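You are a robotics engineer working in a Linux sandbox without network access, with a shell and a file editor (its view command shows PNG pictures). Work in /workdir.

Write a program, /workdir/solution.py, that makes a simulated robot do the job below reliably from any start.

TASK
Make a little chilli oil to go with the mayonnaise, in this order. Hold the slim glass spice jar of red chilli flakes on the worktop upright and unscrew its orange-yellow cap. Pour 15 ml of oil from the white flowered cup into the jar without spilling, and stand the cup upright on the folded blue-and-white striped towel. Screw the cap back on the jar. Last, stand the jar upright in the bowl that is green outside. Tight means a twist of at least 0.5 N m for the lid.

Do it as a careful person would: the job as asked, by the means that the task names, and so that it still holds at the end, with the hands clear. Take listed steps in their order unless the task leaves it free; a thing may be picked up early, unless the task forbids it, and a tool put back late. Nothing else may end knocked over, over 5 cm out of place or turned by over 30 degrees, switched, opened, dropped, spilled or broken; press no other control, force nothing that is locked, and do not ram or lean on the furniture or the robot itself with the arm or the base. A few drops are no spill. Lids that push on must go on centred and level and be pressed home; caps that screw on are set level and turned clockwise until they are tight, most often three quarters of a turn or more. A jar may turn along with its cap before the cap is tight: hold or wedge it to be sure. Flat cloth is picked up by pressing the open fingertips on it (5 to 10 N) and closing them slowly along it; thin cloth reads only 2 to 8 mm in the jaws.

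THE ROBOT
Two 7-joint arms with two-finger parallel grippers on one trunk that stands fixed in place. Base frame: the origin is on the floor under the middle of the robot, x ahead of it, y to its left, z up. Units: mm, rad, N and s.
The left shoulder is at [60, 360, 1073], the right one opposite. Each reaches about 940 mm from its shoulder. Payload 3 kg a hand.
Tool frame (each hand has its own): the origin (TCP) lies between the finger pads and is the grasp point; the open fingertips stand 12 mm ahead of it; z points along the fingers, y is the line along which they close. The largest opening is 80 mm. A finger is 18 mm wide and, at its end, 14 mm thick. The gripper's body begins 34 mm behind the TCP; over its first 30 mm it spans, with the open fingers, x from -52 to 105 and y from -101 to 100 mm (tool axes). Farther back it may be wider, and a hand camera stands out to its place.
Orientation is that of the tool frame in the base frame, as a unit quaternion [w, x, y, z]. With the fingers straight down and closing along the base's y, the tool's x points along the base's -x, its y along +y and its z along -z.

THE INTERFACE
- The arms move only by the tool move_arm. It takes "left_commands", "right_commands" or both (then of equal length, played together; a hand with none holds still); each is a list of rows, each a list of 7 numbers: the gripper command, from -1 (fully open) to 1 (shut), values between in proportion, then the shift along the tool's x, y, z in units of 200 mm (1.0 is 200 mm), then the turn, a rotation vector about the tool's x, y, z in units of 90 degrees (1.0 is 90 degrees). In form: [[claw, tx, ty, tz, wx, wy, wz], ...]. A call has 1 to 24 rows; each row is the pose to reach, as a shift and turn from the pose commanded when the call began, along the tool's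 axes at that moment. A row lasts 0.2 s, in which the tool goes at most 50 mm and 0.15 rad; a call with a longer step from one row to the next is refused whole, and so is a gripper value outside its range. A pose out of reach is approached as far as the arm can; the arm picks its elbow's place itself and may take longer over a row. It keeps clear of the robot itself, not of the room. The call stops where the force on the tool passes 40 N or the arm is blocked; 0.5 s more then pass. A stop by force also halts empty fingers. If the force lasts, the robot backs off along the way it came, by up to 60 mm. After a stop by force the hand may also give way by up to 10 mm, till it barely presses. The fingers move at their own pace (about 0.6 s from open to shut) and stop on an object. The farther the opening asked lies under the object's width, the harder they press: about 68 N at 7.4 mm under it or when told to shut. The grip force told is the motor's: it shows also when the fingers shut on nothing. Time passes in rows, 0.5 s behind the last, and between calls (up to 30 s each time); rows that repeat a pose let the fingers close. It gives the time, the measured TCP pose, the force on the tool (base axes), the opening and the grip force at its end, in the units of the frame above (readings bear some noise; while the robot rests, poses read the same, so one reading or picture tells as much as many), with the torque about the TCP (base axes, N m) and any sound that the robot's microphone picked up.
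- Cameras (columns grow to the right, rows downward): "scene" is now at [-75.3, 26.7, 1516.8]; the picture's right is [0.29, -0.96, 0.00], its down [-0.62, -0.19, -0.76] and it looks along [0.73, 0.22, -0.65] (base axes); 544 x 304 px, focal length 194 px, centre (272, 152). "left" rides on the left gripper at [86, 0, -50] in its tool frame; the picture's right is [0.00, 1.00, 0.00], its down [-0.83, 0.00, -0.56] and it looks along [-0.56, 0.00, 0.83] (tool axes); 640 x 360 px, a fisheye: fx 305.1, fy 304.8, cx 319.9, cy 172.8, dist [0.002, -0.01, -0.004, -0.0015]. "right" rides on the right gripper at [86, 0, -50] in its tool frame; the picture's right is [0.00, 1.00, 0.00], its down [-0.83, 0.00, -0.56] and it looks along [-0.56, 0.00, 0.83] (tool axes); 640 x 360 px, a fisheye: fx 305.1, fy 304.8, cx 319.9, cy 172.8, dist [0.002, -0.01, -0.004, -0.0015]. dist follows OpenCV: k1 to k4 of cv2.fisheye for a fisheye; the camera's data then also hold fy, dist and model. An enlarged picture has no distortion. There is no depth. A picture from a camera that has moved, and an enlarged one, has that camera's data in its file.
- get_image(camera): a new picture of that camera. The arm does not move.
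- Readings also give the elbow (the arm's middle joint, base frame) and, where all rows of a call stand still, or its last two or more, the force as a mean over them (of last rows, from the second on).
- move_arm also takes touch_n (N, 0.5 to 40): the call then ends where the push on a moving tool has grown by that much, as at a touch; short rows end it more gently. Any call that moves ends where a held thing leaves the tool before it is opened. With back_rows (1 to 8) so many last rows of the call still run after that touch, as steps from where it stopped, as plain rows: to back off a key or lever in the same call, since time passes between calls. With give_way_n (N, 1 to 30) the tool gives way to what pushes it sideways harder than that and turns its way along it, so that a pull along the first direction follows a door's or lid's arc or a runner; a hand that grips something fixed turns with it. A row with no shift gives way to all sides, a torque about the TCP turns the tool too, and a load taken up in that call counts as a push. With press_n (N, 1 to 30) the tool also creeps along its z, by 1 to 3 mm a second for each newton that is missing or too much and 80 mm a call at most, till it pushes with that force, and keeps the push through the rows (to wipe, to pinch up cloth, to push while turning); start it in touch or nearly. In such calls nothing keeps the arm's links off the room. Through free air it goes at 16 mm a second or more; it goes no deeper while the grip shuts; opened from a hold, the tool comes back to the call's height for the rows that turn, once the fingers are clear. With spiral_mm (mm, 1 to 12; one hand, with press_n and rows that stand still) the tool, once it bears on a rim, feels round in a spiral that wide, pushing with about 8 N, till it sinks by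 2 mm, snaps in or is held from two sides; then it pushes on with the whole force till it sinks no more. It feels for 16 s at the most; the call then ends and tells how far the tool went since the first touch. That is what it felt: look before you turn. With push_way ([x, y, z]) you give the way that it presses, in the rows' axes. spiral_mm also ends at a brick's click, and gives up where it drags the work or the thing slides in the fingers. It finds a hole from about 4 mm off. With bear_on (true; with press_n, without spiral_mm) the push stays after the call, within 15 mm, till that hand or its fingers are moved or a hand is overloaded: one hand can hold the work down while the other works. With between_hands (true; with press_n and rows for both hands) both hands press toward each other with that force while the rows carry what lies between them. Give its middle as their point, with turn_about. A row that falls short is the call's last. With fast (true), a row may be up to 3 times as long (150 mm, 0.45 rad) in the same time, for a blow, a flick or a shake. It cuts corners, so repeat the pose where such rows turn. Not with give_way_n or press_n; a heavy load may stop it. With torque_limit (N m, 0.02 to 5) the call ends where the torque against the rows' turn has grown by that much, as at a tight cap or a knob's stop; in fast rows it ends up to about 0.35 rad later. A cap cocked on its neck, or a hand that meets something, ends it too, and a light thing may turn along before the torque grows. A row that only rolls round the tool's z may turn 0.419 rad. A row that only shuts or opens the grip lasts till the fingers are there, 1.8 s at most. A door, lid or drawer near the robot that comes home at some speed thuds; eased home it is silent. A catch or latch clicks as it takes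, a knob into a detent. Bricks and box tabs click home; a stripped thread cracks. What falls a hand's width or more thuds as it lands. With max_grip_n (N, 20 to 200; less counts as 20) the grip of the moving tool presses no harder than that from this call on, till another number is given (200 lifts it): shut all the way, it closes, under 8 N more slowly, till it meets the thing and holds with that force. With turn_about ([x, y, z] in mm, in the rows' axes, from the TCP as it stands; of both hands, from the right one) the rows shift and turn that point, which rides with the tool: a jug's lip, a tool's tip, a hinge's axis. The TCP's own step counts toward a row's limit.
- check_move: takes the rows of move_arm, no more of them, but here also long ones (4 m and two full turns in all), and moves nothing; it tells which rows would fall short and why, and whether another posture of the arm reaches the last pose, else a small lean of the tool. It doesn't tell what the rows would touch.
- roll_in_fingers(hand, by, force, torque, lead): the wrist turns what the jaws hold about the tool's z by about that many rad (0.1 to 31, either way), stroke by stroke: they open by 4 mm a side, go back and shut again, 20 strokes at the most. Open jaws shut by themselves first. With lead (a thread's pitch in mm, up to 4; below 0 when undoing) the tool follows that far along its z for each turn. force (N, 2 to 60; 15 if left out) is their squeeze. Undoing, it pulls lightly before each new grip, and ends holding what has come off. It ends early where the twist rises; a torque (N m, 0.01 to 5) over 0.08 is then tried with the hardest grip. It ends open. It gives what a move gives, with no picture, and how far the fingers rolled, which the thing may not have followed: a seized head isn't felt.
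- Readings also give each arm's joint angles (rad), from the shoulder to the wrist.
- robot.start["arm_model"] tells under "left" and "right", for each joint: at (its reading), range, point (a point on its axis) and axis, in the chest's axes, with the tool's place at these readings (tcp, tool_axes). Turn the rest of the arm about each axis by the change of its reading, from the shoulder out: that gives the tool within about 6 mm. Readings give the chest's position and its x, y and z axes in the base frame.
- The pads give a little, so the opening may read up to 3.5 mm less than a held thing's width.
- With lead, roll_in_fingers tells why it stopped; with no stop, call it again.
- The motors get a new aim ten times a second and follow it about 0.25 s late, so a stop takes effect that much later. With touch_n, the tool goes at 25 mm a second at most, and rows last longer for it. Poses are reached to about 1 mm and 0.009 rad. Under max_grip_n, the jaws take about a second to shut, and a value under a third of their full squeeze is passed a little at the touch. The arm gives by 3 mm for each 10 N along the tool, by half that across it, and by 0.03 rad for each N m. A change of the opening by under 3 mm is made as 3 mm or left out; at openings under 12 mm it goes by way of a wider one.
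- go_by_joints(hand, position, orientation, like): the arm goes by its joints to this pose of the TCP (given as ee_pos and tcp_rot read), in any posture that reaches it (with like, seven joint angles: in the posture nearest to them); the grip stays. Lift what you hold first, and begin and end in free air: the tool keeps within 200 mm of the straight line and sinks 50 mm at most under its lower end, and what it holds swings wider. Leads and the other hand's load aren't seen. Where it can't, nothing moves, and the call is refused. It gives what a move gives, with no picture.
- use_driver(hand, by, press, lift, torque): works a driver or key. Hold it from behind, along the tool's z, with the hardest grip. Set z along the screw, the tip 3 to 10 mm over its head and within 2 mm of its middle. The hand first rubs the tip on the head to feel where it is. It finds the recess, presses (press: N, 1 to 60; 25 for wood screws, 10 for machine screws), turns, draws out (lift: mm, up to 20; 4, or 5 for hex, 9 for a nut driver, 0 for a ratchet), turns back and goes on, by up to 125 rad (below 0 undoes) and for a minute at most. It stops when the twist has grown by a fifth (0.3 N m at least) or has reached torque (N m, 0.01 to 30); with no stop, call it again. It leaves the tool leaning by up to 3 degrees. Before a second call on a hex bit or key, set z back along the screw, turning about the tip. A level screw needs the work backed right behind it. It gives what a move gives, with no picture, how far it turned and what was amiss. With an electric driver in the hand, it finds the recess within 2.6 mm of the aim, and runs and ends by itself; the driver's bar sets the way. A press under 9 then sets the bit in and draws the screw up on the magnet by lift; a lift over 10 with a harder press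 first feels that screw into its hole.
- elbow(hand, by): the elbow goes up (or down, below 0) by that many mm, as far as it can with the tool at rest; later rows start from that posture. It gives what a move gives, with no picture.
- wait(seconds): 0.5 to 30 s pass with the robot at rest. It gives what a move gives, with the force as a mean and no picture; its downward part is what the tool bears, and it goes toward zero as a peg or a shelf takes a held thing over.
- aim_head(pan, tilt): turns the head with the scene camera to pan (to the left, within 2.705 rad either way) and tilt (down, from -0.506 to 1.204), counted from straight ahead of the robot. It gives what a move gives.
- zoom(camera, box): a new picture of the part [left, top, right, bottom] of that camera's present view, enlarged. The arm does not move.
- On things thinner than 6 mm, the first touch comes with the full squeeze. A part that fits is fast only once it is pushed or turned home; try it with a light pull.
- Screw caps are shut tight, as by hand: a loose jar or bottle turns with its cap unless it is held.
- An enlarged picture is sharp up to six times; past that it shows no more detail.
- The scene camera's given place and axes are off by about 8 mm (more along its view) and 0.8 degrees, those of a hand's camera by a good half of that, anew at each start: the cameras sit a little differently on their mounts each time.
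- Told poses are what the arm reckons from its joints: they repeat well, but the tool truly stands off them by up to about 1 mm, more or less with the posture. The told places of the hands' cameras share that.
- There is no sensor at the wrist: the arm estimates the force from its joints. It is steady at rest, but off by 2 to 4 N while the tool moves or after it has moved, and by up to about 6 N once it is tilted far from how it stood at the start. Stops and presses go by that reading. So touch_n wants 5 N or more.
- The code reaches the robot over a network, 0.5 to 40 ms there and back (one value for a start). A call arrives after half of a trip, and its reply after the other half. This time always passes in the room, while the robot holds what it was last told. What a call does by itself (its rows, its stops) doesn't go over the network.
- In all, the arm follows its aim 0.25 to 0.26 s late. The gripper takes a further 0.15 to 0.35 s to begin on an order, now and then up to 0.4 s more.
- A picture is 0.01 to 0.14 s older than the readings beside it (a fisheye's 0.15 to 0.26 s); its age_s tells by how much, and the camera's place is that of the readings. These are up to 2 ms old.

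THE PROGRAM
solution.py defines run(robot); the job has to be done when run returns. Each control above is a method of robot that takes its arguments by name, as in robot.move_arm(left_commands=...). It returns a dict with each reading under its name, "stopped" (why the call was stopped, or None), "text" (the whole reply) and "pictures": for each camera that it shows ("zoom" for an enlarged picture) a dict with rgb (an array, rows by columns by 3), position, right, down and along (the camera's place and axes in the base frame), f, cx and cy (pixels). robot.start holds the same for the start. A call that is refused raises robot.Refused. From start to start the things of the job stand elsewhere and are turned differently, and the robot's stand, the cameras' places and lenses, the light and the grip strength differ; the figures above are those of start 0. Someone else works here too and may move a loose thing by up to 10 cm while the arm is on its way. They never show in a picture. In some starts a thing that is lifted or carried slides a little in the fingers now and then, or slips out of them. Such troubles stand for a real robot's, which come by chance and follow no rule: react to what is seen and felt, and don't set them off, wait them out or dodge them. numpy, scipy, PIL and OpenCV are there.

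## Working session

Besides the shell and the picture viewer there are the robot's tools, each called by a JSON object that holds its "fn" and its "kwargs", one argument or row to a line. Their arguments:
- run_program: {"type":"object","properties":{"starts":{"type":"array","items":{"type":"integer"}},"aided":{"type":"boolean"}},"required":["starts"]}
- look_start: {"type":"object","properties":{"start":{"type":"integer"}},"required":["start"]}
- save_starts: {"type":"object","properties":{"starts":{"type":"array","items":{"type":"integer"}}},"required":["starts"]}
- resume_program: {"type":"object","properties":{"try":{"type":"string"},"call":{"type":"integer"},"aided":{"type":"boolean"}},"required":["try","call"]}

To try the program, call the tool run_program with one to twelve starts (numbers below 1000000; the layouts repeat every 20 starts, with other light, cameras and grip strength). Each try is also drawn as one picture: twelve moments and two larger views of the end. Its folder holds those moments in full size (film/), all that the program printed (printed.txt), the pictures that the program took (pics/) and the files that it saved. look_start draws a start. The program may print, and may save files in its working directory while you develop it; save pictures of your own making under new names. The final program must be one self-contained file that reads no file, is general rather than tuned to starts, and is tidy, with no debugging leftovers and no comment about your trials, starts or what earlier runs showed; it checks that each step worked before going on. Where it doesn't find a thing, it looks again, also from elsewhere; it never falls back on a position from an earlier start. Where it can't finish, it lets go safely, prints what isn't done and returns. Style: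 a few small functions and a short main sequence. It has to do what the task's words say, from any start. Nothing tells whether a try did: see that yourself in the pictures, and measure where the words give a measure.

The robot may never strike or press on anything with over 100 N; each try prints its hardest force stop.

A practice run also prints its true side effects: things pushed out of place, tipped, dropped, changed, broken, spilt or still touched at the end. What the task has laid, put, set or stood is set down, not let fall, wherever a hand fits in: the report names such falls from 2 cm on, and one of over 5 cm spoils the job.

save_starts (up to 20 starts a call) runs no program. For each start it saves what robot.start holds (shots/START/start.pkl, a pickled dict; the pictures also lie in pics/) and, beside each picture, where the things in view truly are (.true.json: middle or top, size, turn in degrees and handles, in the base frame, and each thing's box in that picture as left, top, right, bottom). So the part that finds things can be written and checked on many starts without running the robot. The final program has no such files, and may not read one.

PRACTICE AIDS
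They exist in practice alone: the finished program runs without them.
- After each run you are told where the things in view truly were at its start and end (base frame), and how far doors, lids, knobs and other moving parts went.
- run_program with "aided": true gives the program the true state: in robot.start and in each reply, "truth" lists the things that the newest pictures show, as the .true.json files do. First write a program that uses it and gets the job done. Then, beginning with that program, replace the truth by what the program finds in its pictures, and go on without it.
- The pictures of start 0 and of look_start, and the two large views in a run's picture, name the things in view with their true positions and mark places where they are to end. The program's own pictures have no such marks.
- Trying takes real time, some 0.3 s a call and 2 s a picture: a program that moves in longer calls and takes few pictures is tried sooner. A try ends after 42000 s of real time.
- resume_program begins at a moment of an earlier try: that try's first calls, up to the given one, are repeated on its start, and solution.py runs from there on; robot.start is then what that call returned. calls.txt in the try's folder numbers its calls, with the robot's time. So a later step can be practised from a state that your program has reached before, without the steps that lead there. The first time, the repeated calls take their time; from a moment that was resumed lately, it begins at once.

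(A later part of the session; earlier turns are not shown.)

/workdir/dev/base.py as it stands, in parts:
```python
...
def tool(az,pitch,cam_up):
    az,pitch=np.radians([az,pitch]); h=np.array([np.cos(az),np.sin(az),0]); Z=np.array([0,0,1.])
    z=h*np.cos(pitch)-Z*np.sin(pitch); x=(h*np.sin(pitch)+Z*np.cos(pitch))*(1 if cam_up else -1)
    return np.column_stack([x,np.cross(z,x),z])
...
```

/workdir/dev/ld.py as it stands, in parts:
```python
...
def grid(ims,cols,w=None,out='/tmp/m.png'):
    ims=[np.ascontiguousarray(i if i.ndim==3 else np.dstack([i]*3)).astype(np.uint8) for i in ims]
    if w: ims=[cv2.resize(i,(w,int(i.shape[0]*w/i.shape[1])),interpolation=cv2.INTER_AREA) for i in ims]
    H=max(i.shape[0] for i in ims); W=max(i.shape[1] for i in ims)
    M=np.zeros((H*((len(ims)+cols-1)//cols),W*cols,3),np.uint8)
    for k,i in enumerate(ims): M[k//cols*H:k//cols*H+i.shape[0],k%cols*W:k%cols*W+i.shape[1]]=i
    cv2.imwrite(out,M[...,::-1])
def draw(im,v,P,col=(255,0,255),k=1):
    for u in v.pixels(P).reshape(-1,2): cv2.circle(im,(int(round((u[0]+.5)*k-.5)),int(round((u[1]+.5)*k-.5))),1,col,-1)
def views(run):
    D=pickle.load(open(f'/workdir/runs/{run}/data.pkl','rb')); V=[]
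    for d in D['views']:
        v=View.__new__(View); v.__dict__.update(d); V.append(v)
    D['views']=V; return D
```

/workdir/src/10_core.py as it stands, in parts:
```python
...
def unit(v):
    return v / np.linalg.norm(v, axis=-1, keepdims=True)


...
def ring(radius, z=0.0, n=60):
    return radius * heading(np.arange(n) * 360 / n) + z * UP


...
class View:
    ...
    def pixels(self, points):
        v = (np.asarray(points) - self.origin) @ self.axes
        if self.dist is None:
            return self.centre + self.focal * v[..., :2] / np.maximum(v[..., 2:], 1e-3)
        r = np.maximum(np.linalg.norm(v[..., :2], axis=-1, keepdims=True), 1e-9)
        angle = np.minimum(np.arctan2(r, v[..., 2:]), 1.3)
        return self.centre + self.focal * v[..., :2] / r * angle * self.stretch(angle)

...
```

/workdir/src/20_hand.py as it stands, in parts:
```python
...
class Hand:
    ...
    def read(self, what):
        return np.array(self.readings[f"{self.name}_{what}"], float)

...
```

```bash
cd /workdir; cat src/15_find.py src/20_hand.py
```

```text
# ---------------------------------------------------------------- finding things
# Each finder yields places with a score; from 0.55 on, the picture shows the thing there.

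CAP = np.r_[ring(CAP_RADIUS, -9), ring(CAP_RADIUS, 7.5), ring(CAP_RADIUS - 1.2, 9)]


def fit_rim(view, guess, radii, span):
    """The middle of the level rim near the guess, and how well the picture shows it."""
    rim = np.array([ring(radius) for radius in radii])
    for step in (1.5, 0.2):
        steps = np.arange(-span, span + step / 2, step)
        middles = guess + lattice(steps, steps, [0])
        scores = view.follows(middles[:, None, None] + rim).mean((1, 2))
        guess, span = middles[scores.argmax()], 1.6
    return guess, scores.max()


def fit_outline(view, patch, shape, z):
    """Slide a convex shape along a level till its outline matches the patch."""
    ways = ring(1, n=24)[:, :2].T
    seen = (patch @ ways).max(0) + 0.5

    def misfit(trial):
        return (view.pixels(at(trial, z) + shape) @ ways).max(0) - seen + trial[2]

    fit = least_squares(misfit, [*view.on_level(patch.mean(0), z)[:2], 0], loss="soft_l1", f_scale=0.7)
    blur = max(abs(fit.x[2]) - 1, 0)
    return at(fit.x, z), 1 - 4 * (2 * np.abs(fit.fun).mean() + blur) / np.sqrt(len(patch) / np.pi)


def find_cap(view, foot):
    for patch in blobs(view.mask("yellow"), 120)[:4]:
        yield fit_outline(view, patch, CAP, foot + CAP_HEIGHT / 2)


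def find_shut_jar(view):
    return find_cap(view, TOP + CAP_SEAT)


def find_loosely_shut_jar(view):
    return find_cap(view, TOP + CAP_SEAT + 4)


def find_loose_cap(view):
    return find_cap(view, TOP)


def find_open_jar(view):
    for patch in blobs(view.mask("red"), 60)[:2]:
        guess = at(view.on_level(patch.mean(0), TOP + 60), TOP + JAR_HEIGHT)
        yield fit_rim(view, guess, (13.0, NECK_RADIUS), 30)


def find_cup(view):
    for patch in blobs(view.mask("olive"), 40)[:3]:
        guess = at(view.on_level(patch.mean(0), TOP + 30), TOP + CUP_HEIGHT)
        yield fit_rim(view, guess, (CUP_BORE, CUP_RADIUS), 42)


def find_bowl(view):
    green = ndimage.binary_dilation(view.mask("green"), iterations=2)
    for patch in blobs(ndimage.binary_opening(view.mask("cream"), iterations=3), 700)[:3]:
        guess = at(view.on_level(patch.mean(0), TOP + 55), TOP + BOWL_HEIGHT)
        place, score = fit_rim(view, guess, (BOWL_RADIUS,), 45)
        yield place, score * min(1, 4 * view.sample(green, place + ring(BOWL_RADIUS)).mean())


def find_towel(view):
    stripes = view.mask("blue")
    for patch in blobs(ndimage.binary_dilation(stripes, iterations=12), 1500)[:2]:
        points = view.on_level(patch[stripes[patch[:, 1], patch[:, 0]]], TOP + TOWEL_HEIGHT)
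        middle, sides, _ = cv2.minAreaRect(points[:, :2].astype(np.float32))
        yield at(middle, TOP + TOWEL_HEIGHT), 1 - np.abs(np.subtract(sides, TOWEL_SIDE)).sum() / 70


def find_handle(views, rim):
    """The bearing of the cup's handle: the pictures' edges must run along both sides of its bow."""
    angles, arc = np.arange(0, 360, 2.0), np.radians(np.linspace(-60, 80, 24))[:, None]
    bow = rim + heading(angles)[:, None] * (45 + 21.5 * np.cos(arc)) + (22 * np.sin(arc) - 31.5) * UP
    total = np.zeros(len(angles))
    for view in views:
        sight = view.origin - bow
        aside = 4.3 * unit(np.cross(np.gradient(bow, axis=1), sight))
        shown = apart(bow + sight * (rim - bow)[..., 2:] / sight[..., 2:], rim) > CUP_RADIUS + 3
        scores = ((view.follows(bow + aside) + view.follows(bow - aside)) * shown).sum(1) / (shown.sum(1) + 4)
        total += ndimage.maximum_filter1d(scores, 3, mode="wrap")
    return angles[total.argmax()]


def bare_worktop(view):
    """The largest pale patch that no edge cuts."""
    plain = ndimage.binary_opening(view.mask("pale") & (abs(view.edges) < 0.7), np.ones((5, 5)))
    bare = np.zeros_like(plain)
    for patch in blobs(plain, 1)[:1]:
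        bare[patch[:, 1], patch[:, 0]] = True
    return ndimage.binary_closing(bare, iterations=5)


class Thing:
    """Something on the worktop, the room it takes and where it was last seen."""

    def __init__(self, name, finder, radius, height, width=None):
        self.name, self.finder, self.radius, self.height, self.width = name, finder, radius, height, width
        self.place = None

    def spot(self, views):
        """Take the place from the best sighting; returns the pictures that show the thing there."""
        seen = [(score, place, view) for view in views for place, score in self.finder(view)
                if score > 0.55 and 300 < place[0] < 1050 and abs(place[1]) < 620]
        if seen:
            self.place = max(seen, key=lambda sighting: sighting[0])[1]
        return [view for _, place, view in seen if apart(place, self.place) < 15]


class Cup(Thing):
    handle = None

    def spot(self, views):
        views = super().spot(views)
        if views:
            self.handle = find_handle(views, self.place)
        return views


# ---------------------------------------------------------------- the hands

CLEAR = TOP + 190                       # a height at which a hand passes over the things of the job
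PAD = np.array([-2.0, 46.0, 4.0])       # the middle of an open finger's dark pad, in tool axes


class Hand:
    """One arm with its gripper and camera."""

    def __init__(self, robot, name, readings):
        self.robot, self.name, self.readings = robot, name, readings
        self.side = 1 if name == "left" else -1
        self.shoulder = np.array([60, 360 * self.side, 1073])
        self.claw = -1.0
        self.yaw = 180.0
        self.lens = np.zeros(3)         # how far the camera sits from its told place, in tool axes
        self.brightest = 0.0
        self.calibrate(View(readings["pictures"][name]))

    def call(self, tool, **arguments):
        reply = getattr(self.robot, tool)(**arguments)
        self.readings.update(reply)
        return reply

    def read(self, what):
        return np.array(self.readings[f"{self.name}_{what}"], float)

    @property
    def place(self):
        return self.read("ee_pos")

    @property
    def axes(self):
        return Rotation.from_quat(np.roll(self.read("tcp_rot"), -1)).as_matrix()

    @property
    def pose(self):
        """Place, yaw and lean. The yaw is counted on from the last one, so the wrist never winds up."""
        x, y, z = self.axes.T
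        self.yaw += wrap(bearing(y) + 90 - self.yaw)
        return np.r_[self.place, self.yaw, np.degrees(np.arctan2(x[2], -z[2]))]

    def rows(self, poses):
        axes, place = self.axes, self.place
        return [[self.claw, *(axes.T @ (pose[:3] - place) / 200).tolist(),
                 *(Rotation.from_matrix(axes.T @ attitude(*pose[3:])).as_rotvec(degrees=True) / 90).tolist()]
                for pose in poses]

    def follow(self, poses, **limits):
        """Go through these poses, one a row. True if nothing stopped the hand."""
        poses = [*poses, poses[-1], poses[-1]]
        for first in range(0, len(poses), 24):
            rows = self.rows(poses[first:first + 24])
            if self.call("move_arm", **{self.name + "_commands": rows}, **limits)["stopped"]:
                return False
            self.yaw = self.pose[3]
        return True

    def move(self, goal, speed=200.0, spin=35.0, **limits):
        """Go straight to a pose. True if nothing stopped the hand."""
        start = self.pose
        way = goal - start
        steps = int(np.ceil(5 * max(np.linalg.norm(way[:3]) / speed, np.hypot(*way[3:]) / spin, 0.1)))
        marks = np.convolve(np.ones(steps), [1, 1] if steps > 2 else [1]).cumsum()
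        return self.follow(start + np.outer(marks / marks[-1], way), **limits)

    def route(self, goal):
        """Up, over and down to a pose."""
        start, top = self.pose, max(CLEAR, min(self.place[2], goal[2]))
        if np.abs(goal - start).max() < 30:
            return [goal]
        legs = [raised(pose, top - pose[2]) for pose in (start, goal) if pose[2] < top - 1]
        return [*legs, goal]

    def can(self, first, *further):
        """Whether the arm could travel to a pose and go on through further ones."""
        poses = [self.pose]
        for goal in (*self.route(first), *further):
            steps = int(np.hypot(*(goal - poses[-1])[3:]) // 60) + 1
            poses += list(np.linspace(poses[-1], goal, steps + 1)[1:])
        return "every row is in reach" in self.robot.check_move(**{self.name + "_commands": self.rows(poses[1:])})["text"]

    def travel(self, goal):
        for pose in self.route(goal):
            if not self.move(pose):
                raise Trouble(f"the {self.name} hand was stopped on its way: {self.readings['stopped']}")

    def park(self):
        self.travel(np.array([420, 400 * self.side, TOP + 320, 180, 0]))

    def grip(self, opening, **limits):
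        """Drive the jaws to an opening; returns the one they came to."""
        self.claw = 1 - opening / 40
        self.call("move_arm", **{self.name + "_commands": [[self.claw, 0, 0, 0, 0, 0, 0]]}, **limits)
        return float(self.read("opening"))

    def look_closely(self, box):
        return View(self.call("zoom", camera=self.name, box=box)["pictures"]["zoom"], self.axes @ self.lens)

    def look(self):
        picture = self.call("get_image", camera=self.name)["pictures"][self.name]
        if self.read("opening") > 79.5:
            self.calibrate(View(picture))
        return View(picture, self.axes @ self.lens)

    def calibrate(self, view):
        """The pads are dark in every picture; the rays to them tell where the camera truly sits."""
        shade = view.rgb.max(2)
        self.brightest = np.maximum(self.brightest, shade / np.percentile(shade[:, 120:520], 85))
        dark = blobs(ndimage.binary_opening(self.brightest < 0.45, np.ones((7, 7))), 900)
        across, offsets = [], []
        for side in (-1, 1):
            pad = self.place + self.axes @ (PAD * [1, side, 1])
            patch = min(dark, key=lambda p: np.linalg.norm(p.mean(0) - view.pixels(pad)), default=[])
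            if not 1400 < len(patch) < 3400:
                return
            ray = unit(view.rays(patch).mean(0))
            across.append(np.eye(3) - np.outer(ray, ray))
            offsets.append(across[-1] @ (pad - view.origin))
        self.lens = self.axes.T @ np.linalg.lstsq(np.vstack(across), np.hstack(offsets), rcond=None)[0]


def posed(place, z, yaw, lean):
    return np.array([place[0], place[1], z, yaw, lean], float)


def raised(pose, by):
    return pose + [0, 0, by, 0, 0]


def moved(pose, by):
    return pose + [by[0], by[1], 0, 0, 0]


def turned(pose, by):
    return pose + [0, 0, 0, by, 0]


def backed(pose, by):
    return pose - by * np.r_[attitude(*pose[3:])[:, 2], 0, 0]
```

```bash
cd /workdir; cat src/30_kitchen.py src/40_handling.py
```

```text
# ---------------------------------------------------------------- the worktop

# Balls (x, y, z in tool axes, radius) that fill an open hand and its wrist.
HAND_PARTS = np.array([
    (0, 47, 2, 12), (0, -47, 2, 12), (0, 68, -22, 16), (0, -68, -22, 16), (0, 85, -54, 20), (0, -85, -54, 20),
    (0, 45, -54, 20), (0, -45, -54, 20), (-34, 0, -65, 22), (87, 0, -51, 27), (0, 0, -110, 55), (0, 0, -165, 55),
    (0, 0, -220, 70), (0, 0, -290, 70)])

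# Where the hands look at the worktop from (x, y, yaw, lean); the later ones serve when a thing is not found.
VANTAGES = [
    [("right", 540, -190, 180, 30), ("left", 540, 260, 180, 30), ("right", 610, -120, 180, 8),
     ("left", 640, 210, 180, 4)],
    [("right", 560, -330, 180, 20), ("left", 620, 90, 180, 22), ("left", 700, 130, 165, 0), ("left", 640, 380, 180, 12)],
    [("left", 470, 330, 150, 15), ("right", 470, -40, 210, 25), ("right", 480, -300, 200, 0)],
]
SPOTS = lattice(np.arange(280, 900, 10), np.arange(-400, 500, 10), [TOP])


def room(poses, things):
    """The least gap between a hand at these poses and things, each given as place, radius and height."""
    balls = np.array([pose[:3] + HAND_PARTS[:, :3] @ attitude(*pose[3:]).T for pose in poses])
    return min((np.maximum(apart(balls, place) - radius, balls[..., 2] - TOP - height) - HAND_PARTS[:, 3]).min()
               for place, radius, height in things)


class Kitchen:
    """The two hands and what is known of the things."""

    def __init__(self, robot):
        readings = dict(robot.start)
        self.left, self.right = Hand(robot, "left", readings), Hand(robot, "right", readings)
        self.jar = Thing("jar", find_shut_jar, JAR_RADIUS + 2, JAR_HEIGHT + 6, 2 * CAP_RADIUS)
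        self.cap = Thing("cap", find_loose_cap, CAP_RADIUS, CAP_HEIGHT, 2 * CAP_RADIUS)
        self.cup = Cup("cup", find_cup, 72, CUP_HEIGHT, 2 * CUP_RADIUS)
        self.bowl = Thing("bowl", find_bowl, BOWL_RADIUS + 2, BOWL_HEIGHT)
        self.towel = Thing("towel", find_towel, 0.7 * TOWEL_SIDE, TOWEL_HEIGHT)
        self.leeway = None              # for each of the SPOTS, how far the worktop is bare round it

    def survey(self, *things):
        """Find these things and map the bare worktop."""
        views = []
        for vantages in VANTAGES:
            for name, x, y, yaw, lean in vantages:
                hand = getattr(self, name)
                hand.travel(np.array([x, y, TOP + 320, yaw, lean]))
                views.append(hand.look())
                if vantages is not VANTAGES[0]:
                    hand.park()
            self.left.park()
            self.right.park()
            things = [thing for thing in things if not thing.spot(views)]
            if not things:
                bare = np.any([view.sample(bare_worktop(view), SPOTS) > 0.5 for view in views], 0)
                self.leeway = 10 * ndimage.distance_transform_edt(np.pad(bare.reshape(-1, 90), 1))[1:-1, 1:-1].ravel()
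                return
        raise Trouble(f"the {things[0].name} is nowhere to be seen")

    def bare_spots(self, leeway, x, y):
        """Places within these ranges with that much bare worktop round them."""
        inside = ((SPOTS >= (x[0], y[0], 0)) & (SPOTS <= (x[1], y[1], TOP)) & (SPOTS % 20 == 0)).all(1)
        return list(SPOTS[inside & (self.leeway >= leeway)])

    def others(self, *but):
        """What a hand or a carried thing must keep clear of."""
        return [(thing.place, thing.radius, thing.height) for thing in (self.jar, self.cup, self.bowl)
                if thing not in but]

    def way(self, thing, start, goal):
        """The poses that carry a thing low from start to goal, round the others if they are in the way."""
        def gap(*stops):
            line = np.concatenate([np.linspace(a[:2], b[:2], 16) for a, b in zip(stops, stops[1:])])
            return min(apart(line, place[:2]).min() - radius - thing.radius for place, radius, _ in self.others(thing))

        enough = min(15, gap(start, start) - 2, gap(goal, goal) - 2)
        if gap(start, goal) > enough:
            return [goal]
        vias = [via for via in self.bare_spots(20, (340, 760), (-300, 420)) if gap(start, via, goal) > enough]
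        if not vias:
            raise Trouble(f"there is no free way for the {thing.name}")
        via = min(vias, key=lambda via: apart(via, start[:3]) + apart(via, goal[:3]))
        return [np.r_[via[:2], (start[2:] + goal[2:]) / 2], goal]


# ---------------------------------------------------------------- taking, carrying and setting down

LIFT = 25                               # things are carried this low over the worktop


def sight(hand, thing, vantage):
    """Look at the thing from close by, and follow it till the hand is lined up. Returns how far it was off."""
    planned = thing.place
    for _ in range(3):
        before = thing.place
        hand.travel(moved(vantage, before - planned))
        if not thing.spot([hand.look()]) or apart(thing.place, planned) > 25:
            raise Trouble(f"the {thing.name} is not where it was")
        if apart(thing.place, before) < 4:
            break
    return thing.place - planned


def take(hand, thing, pose, standoff=60, width=None, vantage=None):
    """Correct the pose by a close look, go in and grip. Returns the pose."""
    pose = moved(pose, sight(hand, thing, backed(pose, standoff) if vantage is None else vantage))
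    hand.grip(min(thing.width + 14, 80))
    if vantage is not None:
        hand.travel(backed(pose, standoff))
    hand.move(backed(pose, 35), speed=80)
    if not hand.move(pose, touch_n=12):
        raise Trouble(f"the hand met something at the {thing.name}")
    if abs(hand.grip(0) - (width or thing.width)) > 4:
        raise Trouble(f"the fingers missed the {thing.name}")
    return pose


def carry(hand, thing, poses, speed=90):
    for pose in poses:
        if not hand.move(pose, speed=speed, spin=25) or abs(hand.read("opening") - thing.width) > 8:
            raise Trouble(f"the {thing.name} slipped or met something")


def set_down(hand, pose):
    """Lower what the hand holds till it stands."""
    if hand.move(raised(pose, 5), touch_n=10):
        hand.move(raised(pose, -4), speed=6, touch_n=6)


def let_go(hand):
    hand.grip(min(hand.read("opening") + 14, 80))
    hand.move(backed(hand.pose, 60), speed=100)
    hand.grip(80)


def ways_from_above(kitchen, thing, goal, heights, turns):
    """Hands and poses that could move a thing to the goal, the handiest first."""
    hands = sorted((kitchen.right, kitchen.left), key=lambda h: apart([thing.place, goal], h.shoulder).max())
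    for lean in (0, -15) if thing is kitchen.cap else (0, -15, -30):
        for hand in hands:
            here, there = (180 + bearing(place - hand.shoulder) for place in (thing.place, goal))
            if turns:
                across = [wrap(thing.handle + angle - here) for angle in (0, 180, 30, -30, 150, -150)]
                yaws = sorted(((here + by, here + by + turn) for by in across for turn in turns),
                              key=lambda pair: max(abs(pair[0] - here), abs(pair[1] - there)))[:4]
            else:
                yaws = [(here + by, there + by) for by in (0, 35, -35, 70, -70)]
            for first, last in yaws:
                yield hand, posed(thing.place, heights[0], first, lean), posed(goal, heights[1], last, lean)


def take_from_above(kitchen, thing, goal, heights, turns=(), lift=LIFT):
    """Take a thing so that it can be set down at the goal. Returns the hand and both its poses."""
    for hand, start, end in ways_from_above(kitchen, thing, goal, heights, turns):
        if (room([start, end], kitchen.others(thing, kitchen.jar if heights[0] != heights[1] else None)) > 8
                and hand.can(backed(start, 60), start, raised(start, lift), raised(end, lift), end)):
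            return hand, take(hand, thing, start), end
    raise Trouble(f"no hand can move the {thing.name}")


def shift(kitchen, thing, goal, turns=()):
    """Move the shut jar or the cup to another place on the worktop."""
    height = TOP + (GRIP_CAP if thing is kitchen.jar else CUP_HEIGHT - 14)
    hand, start, end = take_from_above(kitchen, thing, goal, (height, height), turns)
    carry(hand, thing, [raised(start, LIFT), *kitchen.way(thing, raised(start, LIFT), raised(end, LIFT))])
    set_down(hand, end)
    let_go(hand)
    confirm(hand, thing, goal)


def confirm(hand, thing, goal):
    if not thing.spot([hand.look()]) or apart(thing.place, goal) > 20:
        raise Trouble(f"the {thing.name} does not stand where it was put")
    hand.park()
```

```bash
cd /workdir; cat src/50_cap.py src/60_pour.py dev/t_main.py dev/hooks.py dev/ld.py
```

```text
# ---------------------------------------------------------------- the cap

GRIP_CAP = CAP_SEAT + 11                # height of the fingers on the cap of the standing jar
STROKE, LEAD = 70, 3.3                  # one swing of the hand, and the thread's rise in a turn


def working_poses(place, yaw):
    """The left hand holds the jar from the side; the right one swings round the cap, slanted away from it."""
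    first = max(220, yaw - 50)
    return [posed(place - 4 * heading(yaw), TOP + 63, yaw, 84),
            *(posed(place, TOP + GRIP_CAP + 1.5, first + turn, -50) for turn in (0, STROKE / 2, STROKE))]


def working_room(place, yaw):
    hold, *swing = working_poses(place, yaw)
    return [hold, backed(hold, 45), backed(hold, 90), *swing, *(backed(pose, 60) for pose in swing)]


def choose_work_spot(kitchen, cup_to_towel):
    """Where to work on the jar, and the holding hand's yaw. What can stay where it is, stays."""
    jar, cup = kitchen.jar, kitchen.cup
    fixed = kitchen.others(jar, cup) + [(kitchen.towel.place, cup.radius, TOWEL_HEIGHT + CUP_HEIGHT)] * cup_to_towel
    spots = kitchen.bare_spots(50, (480, 660), (-80, 200))
    if 465 < jar.place[0] < 675 and -95 < jar.place[1] < 215:
        spots.append(jar.place)

    def cost(choice):
        place, yaw = choice
        poses = working_room(place, yaw)
        gap, cup_gap = room(poses, fixed), room(poses, kitchen.others(jar, kitchen.bowl))
        if apart(place, cup.place) < 150:
            cup_gap = 0
        return (25 * max(25 - gap, 0) + min(25 * max(25 - cup_gap, 0), 250 if cup_to_towel else np.inf)
                + 150 * (place is not jar.place) + 0.4 * apart(place, (540, 50, 0)) + abs(yaw - 275) / 2)

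    return min(((place, yaw) for place in spots for yaw in range(250, 301, 10)), key=cost)


def move_cup_aside(kitchen, work_spot, poses):
    """Stand the cup clear of these poses, turned so that the left hand can take it to pour."""
    cup = kitchen.cup
    spots = [spot for spot in kitchen.bare_spots(55, (400, 660), (-140, 300)) + [cup.place]
             if apart(spot, [work_spot, kitchen.jar.place, kitchen.bowl.place]).min() > 165
             and spot[0] < 690 + min(spot[1], 0) * 0.6 and spot[1] > -150
             and room(poses, [(spot, cup.radius, cup.height)]) > 28]
    if not spots:
        raise Trouble("there is no free place for the cup")
    turns = [wrap(handle - cup.handle) for handle in (30, 60, 90)]
    shift(kitchen, cup, min(spots, key=lambda spot: apart(spot, cup.place)), turns)


def grip_jar_and_cap(kitchen, cup_to_towel):
    """Clear a place to work, then take the jar with the left hand and its cap with the right one."""
    jar = kitchen.jar
    place, yaw = choose_work_spot(kitchen, cup_to_towel)
    poses = working_room(place, yaw)
    if cup_to_towel and (room(poses, kitchen.others(jar)) < 14 or apart(place, kitchen.cup.place) < 150):
        move_cup_aside(kitchen, place, poses)
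    if place is not jar.place:
        shift(kitchen, jar, place)
    if room(working_room(jar.place, yaw), kitchen.others(jar)) < 5:
        raise Trouble("there is no room for the hands at the jar")
    take(kitchen.left, jar, working_poses(jar.place, yaw)[0], standoff=90, width=2 * JAR_RADIUS - 1)
    _, first, middle, last = working_poses(jar.place, yaw)
    above = posed(jar.place + 70 * heading(middle[3]), CLEAR, middle[3], -25)
    return take(kitchen.right, jar, first if cup_to_towel else last, vantage=above)


def regrip(hand, pose):
    hand.grip(2 * CAP_RADIUS + 10)
    if not hand.move(pose) or abs(hand.grip(0) - 2 * CAP_RADIUS) > 4:
        raise Trouble("the fingers lost the cap")


def is_free(hand):
    """Pull at the cap a little: off its thread, it follows the hand."""
    pose = hand.pose
    hand.move(raised(pose, 4), speed=10)
    rise = hand.place[2] - pose[2]
    print('  pull', round(rise,1), hand.read("wrist_force")[2])
    hand.move(pose, speed=10)
    return rise > 2.8


def unscrew_cap(kitchen):
    hand = kitchen.right
    pose = grip_jar_and_cap(kitchen, cup_to_towel=True)
    for stroke in range(14):
        pose = raised(pose, LEAD * STROKE / 360 * (stroke < 7))
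        if not hand.move(turned(pose, STROKE), spin=25):
            raise Trouble("the cap does not turn")
        if stroke >= 4 and is_free(hand):
            kitchen.jar.finder = find_loosely_shut_jar
            return part_hands(kitchen)
        regrip(hand, pose)
    raise Trouble("the cap does not come off")


def part_hands(kitchen):
    for hand in (kitchen.right, kitchen.left):
        let_go(hand)
        hand.park()


def lay_cap_down(kitchen):
    jar, cap = kitchen.jar, kitchen.cap
    spots = [spot for spot in kitchen.bare_spots(50, (400, 720), (-260, 120))
             if min(apart(spot, place) - radius for place, radius, _ in kitchen.others()) > 115]
    if not spots:
        raise Trouble("there is no free place for the cap")
    goal = min(spots, key=lambda spot: apart(spot, jar.place - (0, 140, 0)))
    hand, start, end = take_from_above(kitchen, jar, goal, (TOP + CAP_SEAT + 19, TOP + 15))
    over = raised(end, start[2] - end[2] + 18)
    carry(hand, cap, [raised(start, 18), over, raised(end, 20)])
    set_down(hand, end)
    let_go(hand)
    jar.finder = find_open_jar
    confirm(hand, cap, goal)


def put_cap_on(kitchen):
    jar, cap = kitchen.jar, kitchen.cap
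    hand, start, end = take_from_above(kitchen, cap, jar.place, (TOP + 15, TOP + CAP_SEAT + 19))
    carry(hand, cap, [raised(start, end[2] - start[2] + 22), raised(end, 22)])
    set_down(hand, end)
    let_go(hand)
    jar.finder = find_loosely_shut_jar
    confirm(hand, jar, end[:3])


def tighten_cap(kitchen):
    hand = kitchen.right
    pose = raised(grip_jar_and_cap(kitchen, cup_to_towel=False), 2)
    for stroke in range(12):
        pose = raised(pose, -LEAD * STROKE / 360)
        ok = hand.move(turned(pose, -STROKE), spin=15, torque_limit=0.5, press_n=5, push_way=(hand.axes.T @ -UP).tolist())
        print('  screw', hand.pose[2:4].round(1), hand.read('moment')[2], not ok)
        if not ok:
            pose = posed(pose, hand.place[2], *pose[3:])
            regrip(hand, pose)
            before = hand.read("moment")[2] - kitchen.left.read("moment")[2]
            ok = hand.move(turned(pose, -30), spin=8, torque_limit=1.3)
            print('  snug', hand.pose[3] - pose[3], (hand.read("moment")[2] - kitchen.left.read("moment")[2] - before) / 2, ok)
            kitchen.jar.finder = find_shut_jar
            return part_hands(kitchen)
        regrip(hand, pose)
    raise Trouble("the cap does not get tight")


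def stand_jar_in_bowl(kitchen):
    jar, bowl = kitchen.jar, kitchen.bowl
    lift = BOWL_HEIGHT + 12
    height = TOP + GRIP_CAP
    hand, start, end = take_from_above(kitchen, jar, bowl.place, (height, height + BOWL_FLOOR), lift=lift)
    beside = posed(bowl.place + 125 * unit(at(start, 0) - at(end, 0)), height + LIFT, *end[3:])
    carry(hand, jar, [raised(start, LIFT), *kitchen.way(jar, raised(start, LIFT), beside), raised(beside, lift - LIFT),
                      raised(end, lift - BOWL_FLOOR)])
    before = bowl.place
    if not bowl.spot([hand.look()]):
        raise Trouble("the bowl is not where it was")
    end = moved(end, bowl.place - before)
    carry(hand, jar, [raised(end, lift - BOWL_FLOOR), raised(end, 20)])
    set_down(hand, end)
    let_go(hand)
    jar.finder = lambda view: find_cap(view, TOP + BOWL_FLOOR + CAP_SEAT)
    confirm(hand, jar, bowl.place)


# ---------------------------------------------------------------- the oil

POURING_LEAN, POURING_GRIP = 44, CUP_HEIGHT - 12
LIP_RISE = 8.5                          # the lip stays this high over the jar's mouth


class HeldCup:
    """The cup in the left hand. Its axes point from the rim's middle to the lip, sideways and to the floor."""

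    def __init__(self, hand, rim):
        self.hand = hand
        self.upright = hand.pose[4]
        self.rim_in_hand = hand.axes.T @ (rim - hand.place)
        self.axes_in_hand = hand.axes.T @ attitude(hand.pose[3], 0)

    def pose(self, mouth, yaw, tilt, back=0.0):
        """The hand's pose for this tilt: the lip as near the mouth's middle as the cup's wall lets it."""
        angle = np.radians(tilt)
        short = max(2.0, NECK_RADIUS + (2.5 - LIP_RISE * np.sin(angle)) / np.cos(angle)) + max(0, 8 - tilt / 4)
        lip = at(mouth, TOP + JAR_HEIGHT + LIP_RISE) - (short + back) * heading(yaw)
        lip_in_hand = self.rim_in_hand + CUP_RADIUS * self.axes_in_hand[:, 0]
        return np.r_[lip - attitude(yaw, self.upright - tilt) @ lip_in_hand, yaw, self.upright - tilt]


def pouring_poses(mouth, yaw):
    """Roughly where the hand is before, during and at the end of a pour."""
    return [posed(mouth - back * heading(yaw), TOP + height, yaw, POURING_LEAN - tilt)
            for back, height, tilt in ((110, 98, 0), (62, 98, 0), (25, 130, 55), (8, 143, 78))]


def take_cup(kitchen):
    """Take the cup with its handle toward the wrist. Returns the yaw to pour at, or None if it stands wrong."""
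    hand, cup, jar = kitchen.left, kitchen.cup, kitchen.jar
    options = [(yaw, wrap(cup.handle + 180 + off - yaw), off) for yaw in (235, 60) for off in (0, 20, -20, 40, -40)]
    for yaw, turn, off in sorted(options, key=lambda option: abs(option[1]) + abs(option[2]) / 2):
        pose = posed(cup.place, TOP + POURING_GRIP, yaw + turn, POURING_LEAN)
        if (abs(turn) < 80 and room([pose, backed(pose, 60)], kitchen.others(cup)) > 10
                and hand.can(backed(pose, 60), pose, raised(pose, LIFT), *pouring_poses(jar.place, yaw))):
            take(hand, cup, pose)
            return yaw
    return None


def stand_cup_on_towel(kitchen):
    hand, cup, towel = kitchen.left, kitchen.cup, kitchen.towel
    start = hand.pose
    for turn in (0, -30, 30, -60, 60, -90, 90):
        end = posed(towel.place, TOP + TOWEL_HEIGHT + POURING_GRIP, start[3] + turn, start[4])
        if room([end, backed(end, 60)], kitchen.others(cup)) > 10 and hand.can(start, raised(end, 10), backed(end, 60)):
            break
    else:
        raise Trouble("the cup cannot be brought to the towel")
    carry(hand, cup, kitchen.way(cup, start, raised(end, 10)))
    hand.look()
    set_down(hand, end)
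    let_go(hand)
    hand.look()
    cup.place = at(towel.place, TOP + TOWEL_HEIGHT + CUP_HEIGHT)
    cup.height += TOWEL_HEIGHT
    hand.park()


BOX=[165,50,475,360]
def mouth_views(k):
    h=k.right; J=k.jar.place; yaw=180+bearing(J-h.shoulder)
    for off,z,lean in ((0,1060,0),(45,1030,0),(70,1070,20)):
        p=posed(J-off*heading(yaw),z,yaw,lean)
        if h.can(p): h.travel(p); h.look()
    h.park()
def pour_test(k):
    h=k.left; yaw=take_cup(k)
    if yaw is None:
        print('  staging'); move_cup_aside(k,k.jar.place,working_room(k.jar.place,270)[3:]); yaw=take_cup(k)
    print('  yaw',yaw,h.pose.round(),h.read('opening'),h.read('wrist_force'))
    held=HeldCup(h,k.cup.place); DEV['held']=dict(held.__dict__,hand=None); J=k.jar.place; DEV['J']=J
    DEV['tag']='stand'; h.look_closely(BOX); start=raised(h.pose,LIFT)
    carry(h,k.cup,[start,*k.way(k.cup,start,held.pose(J,yaw,0,50)),held.pose(J,yaw,0,15)]); h.call('wait',seconds=1.5)
    DEV['tag']='before'; h.look_closely(BOX); h.look()
    h.follow([held.pose(J,yaw,t,max(0,15-t/2)) for t in np.arange(2,31,2.)]); h.look()
    h.follow([held.pose(J,yaw,t) for t in np.arange(32,51,2.)]); h.look()
    t=50; n=0; DEV['tag']='pour'
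    while t<80 and n<17:
        v=h.look_closely(BOX); A=h.axes@held.axes_in_hand; c=h.place+h.axes@held.rim_in_hand
        wet=v.sample((v.hsv[...,1]>0.22)&(v.hsv[...,0]>25)&(v.hsv[...,0]<100),c+np.outer(np.arange(4,30,1.),A[:,2])+33.4*A[:,0])
        if n or wet[:2].mean()>0.5:
            if not n: print('  onset',t)
            n+=1; dt=0.5 if n<13 else 0
        else: dt=1.0 if wet[:14].any() else 2.5
        t+=dt; h.follow([held.pose(J,yaw,t)])
    h.look_closely(BOX); print('  end',t)
    h.follow([held.pose(J,yaw,x) for x in np.arange(t-3,t-13,-3.)]); h.call('wait',seconds=1); DEV['tag']='back'; h.look_closely(BOX)
    h.follow([held.pose(J,yaw,x,max(0,15-x/2)) for x in np.linspace(t-14,0,18)]); h.call('wait',seconds=1.5)
    DEV['tag']='after'; h.look_closely(BOX); h.look(); h.move(held.pose(J,yaw,0,50))
def run(robot):
    k=Kitchen(robot)
    try:
        k.survey(k.jar,k.cup,k.bowl,k.towel)
        for step in (unscrew_cap,lay_cap_down,mouth_views,pour_test,stand_cup_on_towel,put_cap_on,tighten_cap,stand_jar_in_bowl):
            DEV['step']=step.__name__; print(step.__name__,round(k.left.readings['clock'])); step(k)
    except Exception as e: print('FAILED',repr(e),[f.name for f in traceback.extract_tb(e.__traceback__)][1:],k.left.readings['stopped'])
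    dump()
import pickle,time,traceback
def true_places(T):
    T={t['name']:t for t in T}; o={}
    if 'flowered cup' in T: c=T['flowered cup']; o['cup']=np.array(c['centre'])-2.7*heading(c['yaw'])-12.2*heading(c['yaw']+90); o['handle']=c['yaw']+57.5
    for k,n in (('jar','chilli flakes jar'),('towel','folded tea towel'),('bowl','green bowl'),('cap','lid')):
        if n in T: o[k]=np.array(T[n]['centre'])
    return o,T
DEV={'views':[],'truth':[]}
def lidstate(h):
    T={t['name']:t for t in h.readings.get('truth',[])}
    return {n[:3]:(T[n]['centre'],T[n]['yaw'],T[n]['tilt']) for n in ('lid','chilli flakes jar') if n in T}
_look=Hand.look
def _mylook(h,*a,**k):
    v=_look(h,*a,**k); DEV['truth']=h.readings.get('truth',[])
    DEV['views'].append(dict(v.__dict__,tcp=h.place,tool=h.axes,lens=h.lens,hand=h.name,truth=true_places(DEV['truth'])[0],opening=h.read('opening'),step=DEV.get('step'))); v.tool=h.axes; v.hand=h.name; return v
Hand.look=_mylook
_spot=Thing.spot
def _myspot(t,views):
    r=_spot(t,views); T=true_places(DEV['truth'])[0]
    if len(views)==1 and t.name in T:
        v=views[0]; e=(t.place-T[t.name])@attitude(bearing(v.tool[:,1])+90,0)
        print(f' [{v.hand[0]} {t.name}', f'{e[0]:.1f} {e[1]:.1f}]' if r else 'NOT]',end='')
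    return r
Thing.spot=_myspot
def dump(): pickle.dump(DEV,open('data.pkl','wb'))
_lc=Hand.look_closely
def _mylc(h,box):
    v=_lc(h,box); DEV['views'].append(dict(v.__dict__,tcp=h.place,tool=h.axes,lens=h.lens,hand=h.name,truth=true_places(h.readings.get('truth',[]))[0],opening=h.read('opening'),step=DEV.get('step'),clock=h.readings['clock'],tag=DEV.get('tag'))); return v
Hand.look_closely=_mylc
import pickle,glob,sys,time,numpy as np,cv2
for f in sorted(glob.glob('/workdir/src/[0-9]*.py')): exec(open(f).read())
np.set_printoptions(precision=2, suppress=True, linewidth=200)
def padcal(V,P0=np.array([0,46,2.])):
    v=V[0]
    B=np.max([p.rgb.max(2)/np.percentile(p.rgb.max(2)[:,120:520],85) for p in V],0)
    bl=blobs(ndimage.binary_opening(B<0.45,np.ones((7,7))),500)
    A=[];b=[]
    for side in (-1,1):
        pad=P0*[1,side,1]
        u=v.pixels(v.tcp+v.tool@pad)
        p=min(bl,key=lambda p:np.linalg.norm(p.mean(0)-u))
        d=unit(v.rays(p).mean(0)@v.tool)
        M=np.eye(3)-np.outer(d,d); A.append(M); b.append(M@pad)
    return np.linalg.lstsq(np.vstack(A),np.hstack(b),rcond=None)[0]-[86,0,-50]
def data(s,run='008',P0=None):
    D=pickle.load(open(f'/workdir/runs/{run}_start{s}/data.pkl','rb'))
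    for k,d in D['views'].items():
        v=View.__new__(View); v.__dict__.update(d); D['views'][k]=v
    if P0 is not None:
        for h,names in (('L',['sL','jarL','cupL']),('R',['sR','cupR'])):
            lens=padcal([D['views'][n] for n in names if n in D['views']],P0)
            for n,v in D['views'].items():
                if h in n: v.origin=v.origin+v.tool@lens
    return D
S8=[0,3,4,5,7,9,12,13,17,18]
def grid(ims,cols,w=None,out='/tmp/m.png'):
    ims=[np.ascontiguousarray(i if i.ndim==3 else np.dstack([i]*3)).astype(np.uint8) for i in ims]
    if w: ims=[cv2.resize(i,(w,int(i.shape[0]*w/i.shape[1])),interpolation=cv2.INTER_AREA) for i in ims]
    H=max(i.shape[0] for i in ims); W=max(i.shape[1] for i in ims)
    M=np.zeros((H*((len(ims)+cols-1)//cols),W*cols,3),np.uint8)
    for k,i in enumerate(ims): M[k//cols*H:k//cols*H+i.shape[0],k%cols*W:k%cols*W+i.shape[1]]=i
    cv2.imwrite(out,M[...,::-1])
def draw(im,v,P,col=(255,0,255),k=1):
    for u in v.pixels(P).reshape(-1,2): cv2.circle(im,(int(round((u[0]+.5)*k-.5)),int(round((u[1]+.5)*k-.5))),1,col,-1)
def views(run):
    D=pickle.load(open(f'/workdir/runs/{run}/data.pkl','rb')); V=[]
    for d in D['views']:
        v=View.__new__(View); v.__dict__.update(d); V.append(v)
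    D['views']=V; return D
```

```bash
cd /workdir
python3 - <<'E'
exec(open('dev/ld.py').read())
D=views('015_start7'); Z=[v for v in D['views'] if getattr(v,'tag',None) and v.dist is None]
print(len(Z), Z[0].rgb.shape, Z[0].focal, Z[0].centre)
for i,v in enumerate(Z):
    A=v.tool@D['held']['axes_in_hand']
    print(i,v.tag,round(v.clock,1),round(np.degrees(np.arccos(-A[2,2])),1),end=' | ')
print(D['held'],D['J'])
grid([Z[i].rgb for i in (1,2,8,14,-3,-1)],3,600)
E
```

```text
29 (640, 640, 3) [487.3 487.3] [319.6 241.4]
0 stand 219.6 0.0 | 1 before 229.6 0.4 | 2 pour 236.4 50.0 | 3 pour 237.6 52.8 | 4 pour 238.8 53.3 | 5 pour 240.0 55.7 | 6 pour 241.2 58.8 | 7 pour 242.4 59.8 | 8 pour 243.5 60.3 | 9 pour 244.7 61.1 | 10 pour 245.9 62.3 | 11 pour 247.1 62.6 | 12 pour 248.3 62.7 | 13 pour 249.4 63.6 | 14 pour 250.6 64.0 | 15 pour 251.8 64.7 | 16 pour 253.0 64.9 | 17 pour 254.2 65.7 | 18 pour 255.4 65.7 | 19 pour 256.6 66.6 | 20 pour 257.7 67.1 | 21 pour 258.9 67.3 | 22 pour 260.1 67.9 | 23 pour 261.3 67.4 | 24 pour 262.5 67.6 | 25 pour 263.6 67.5 | 26 pour 264.8 67.3 | 27 back 268.1 55.4 | 28 after 274.6 0.5 | {'hand': None, 'upright': np.float64(43.798366409362416), 'rim_in_hand': array([ 8.77, -0.06, -8.63]), 'axes_in_hand': array([[ 0.72,  0.  , -0.69],
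       [ 0.  ,  1.  ,  0.  ],
       [ 0.69, -0.  ,  0.72]])} [599.69  18.27 998.  ]
```

View /tmp/m.png

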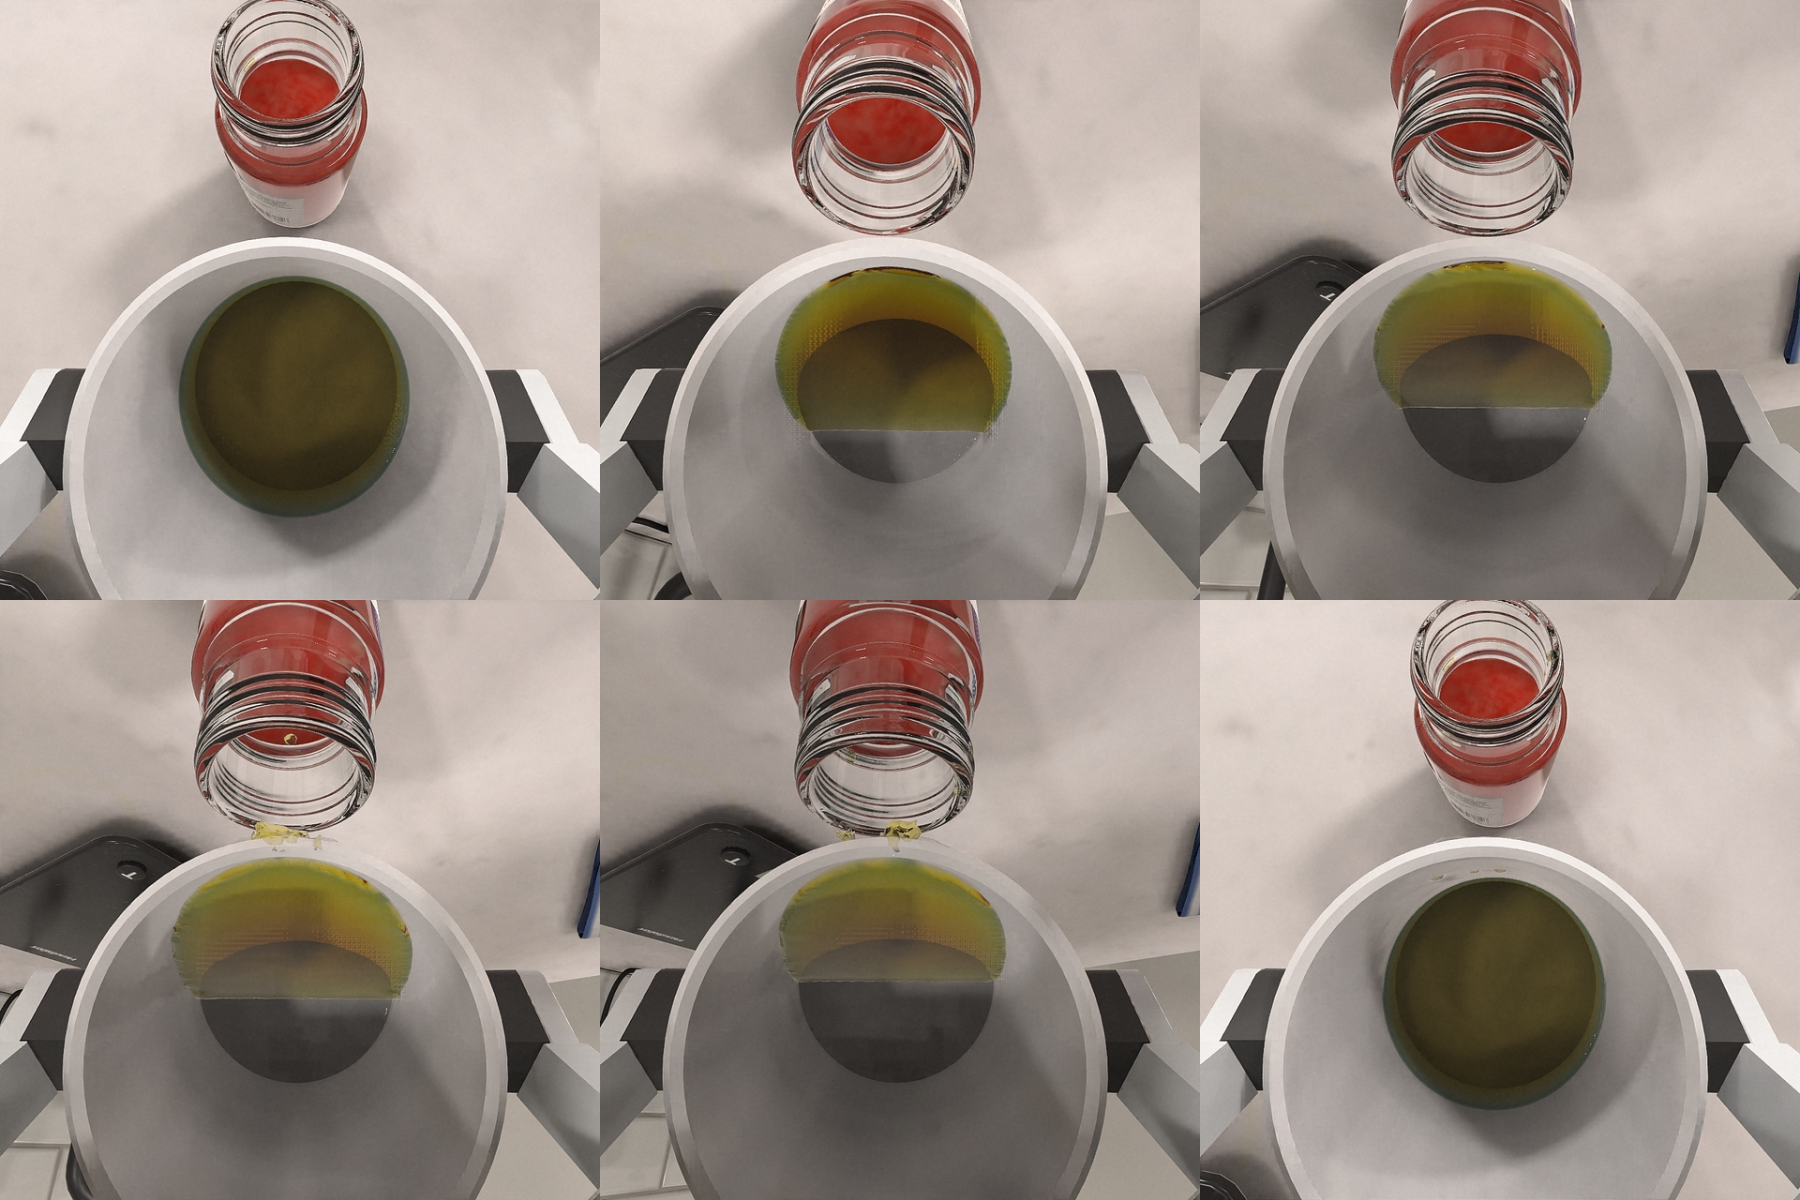

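```bash
cd /workdir; cat > /tmp/a1.py <<'E'
exec(open('dev/ld.py').read())
def trace(view,curve,reach,img=None,sign=0):
    """pixels of strongest edge across a curve within reach px"""
    u=view.pixels(curve); t=unit(np.gradient(u,axis=0)); n=t[:,::-1]*[1,-1]
    s=np.arange(-reach,reach+.01,0.25)
    P=u[:,None]+s[None,:,None]*n[:,None]
    img=np.log(view.rgb.mean(2)+20) if img is None else img
    g=ndimage.map_coordinates(img,np.moveaxis(P,-1,0)[::-1],order=1,mode='nearest')
    g=ndimage.gaussian_filter(g,(1.5,3.5),(0,1),mode='nearest')
    return s,g,P
ims=[]
for s in (0,5,7,17):
    D=views(f'015_start{s}'); Z=[v for v in D['views'] if getattr(v,'tag',None) and v.dist is None]
    H=D['held']
    for v in (Z[1],Z[len(Z)//2]):
        A=v.tool@H['axes_in_hand']; c=v.tcp+v.tool@H['rim_in_hand']
        im=v.rgb.copy()
        for r,d in ((33.6,0),(37.3,0),(32.2,80)): draw(im,v,c+ring(r,d,90)@A.T)
        ims.append(im)
grid(ims,4,480)
E
python3 /tmp/a1.py
```

```text
(no output)
```

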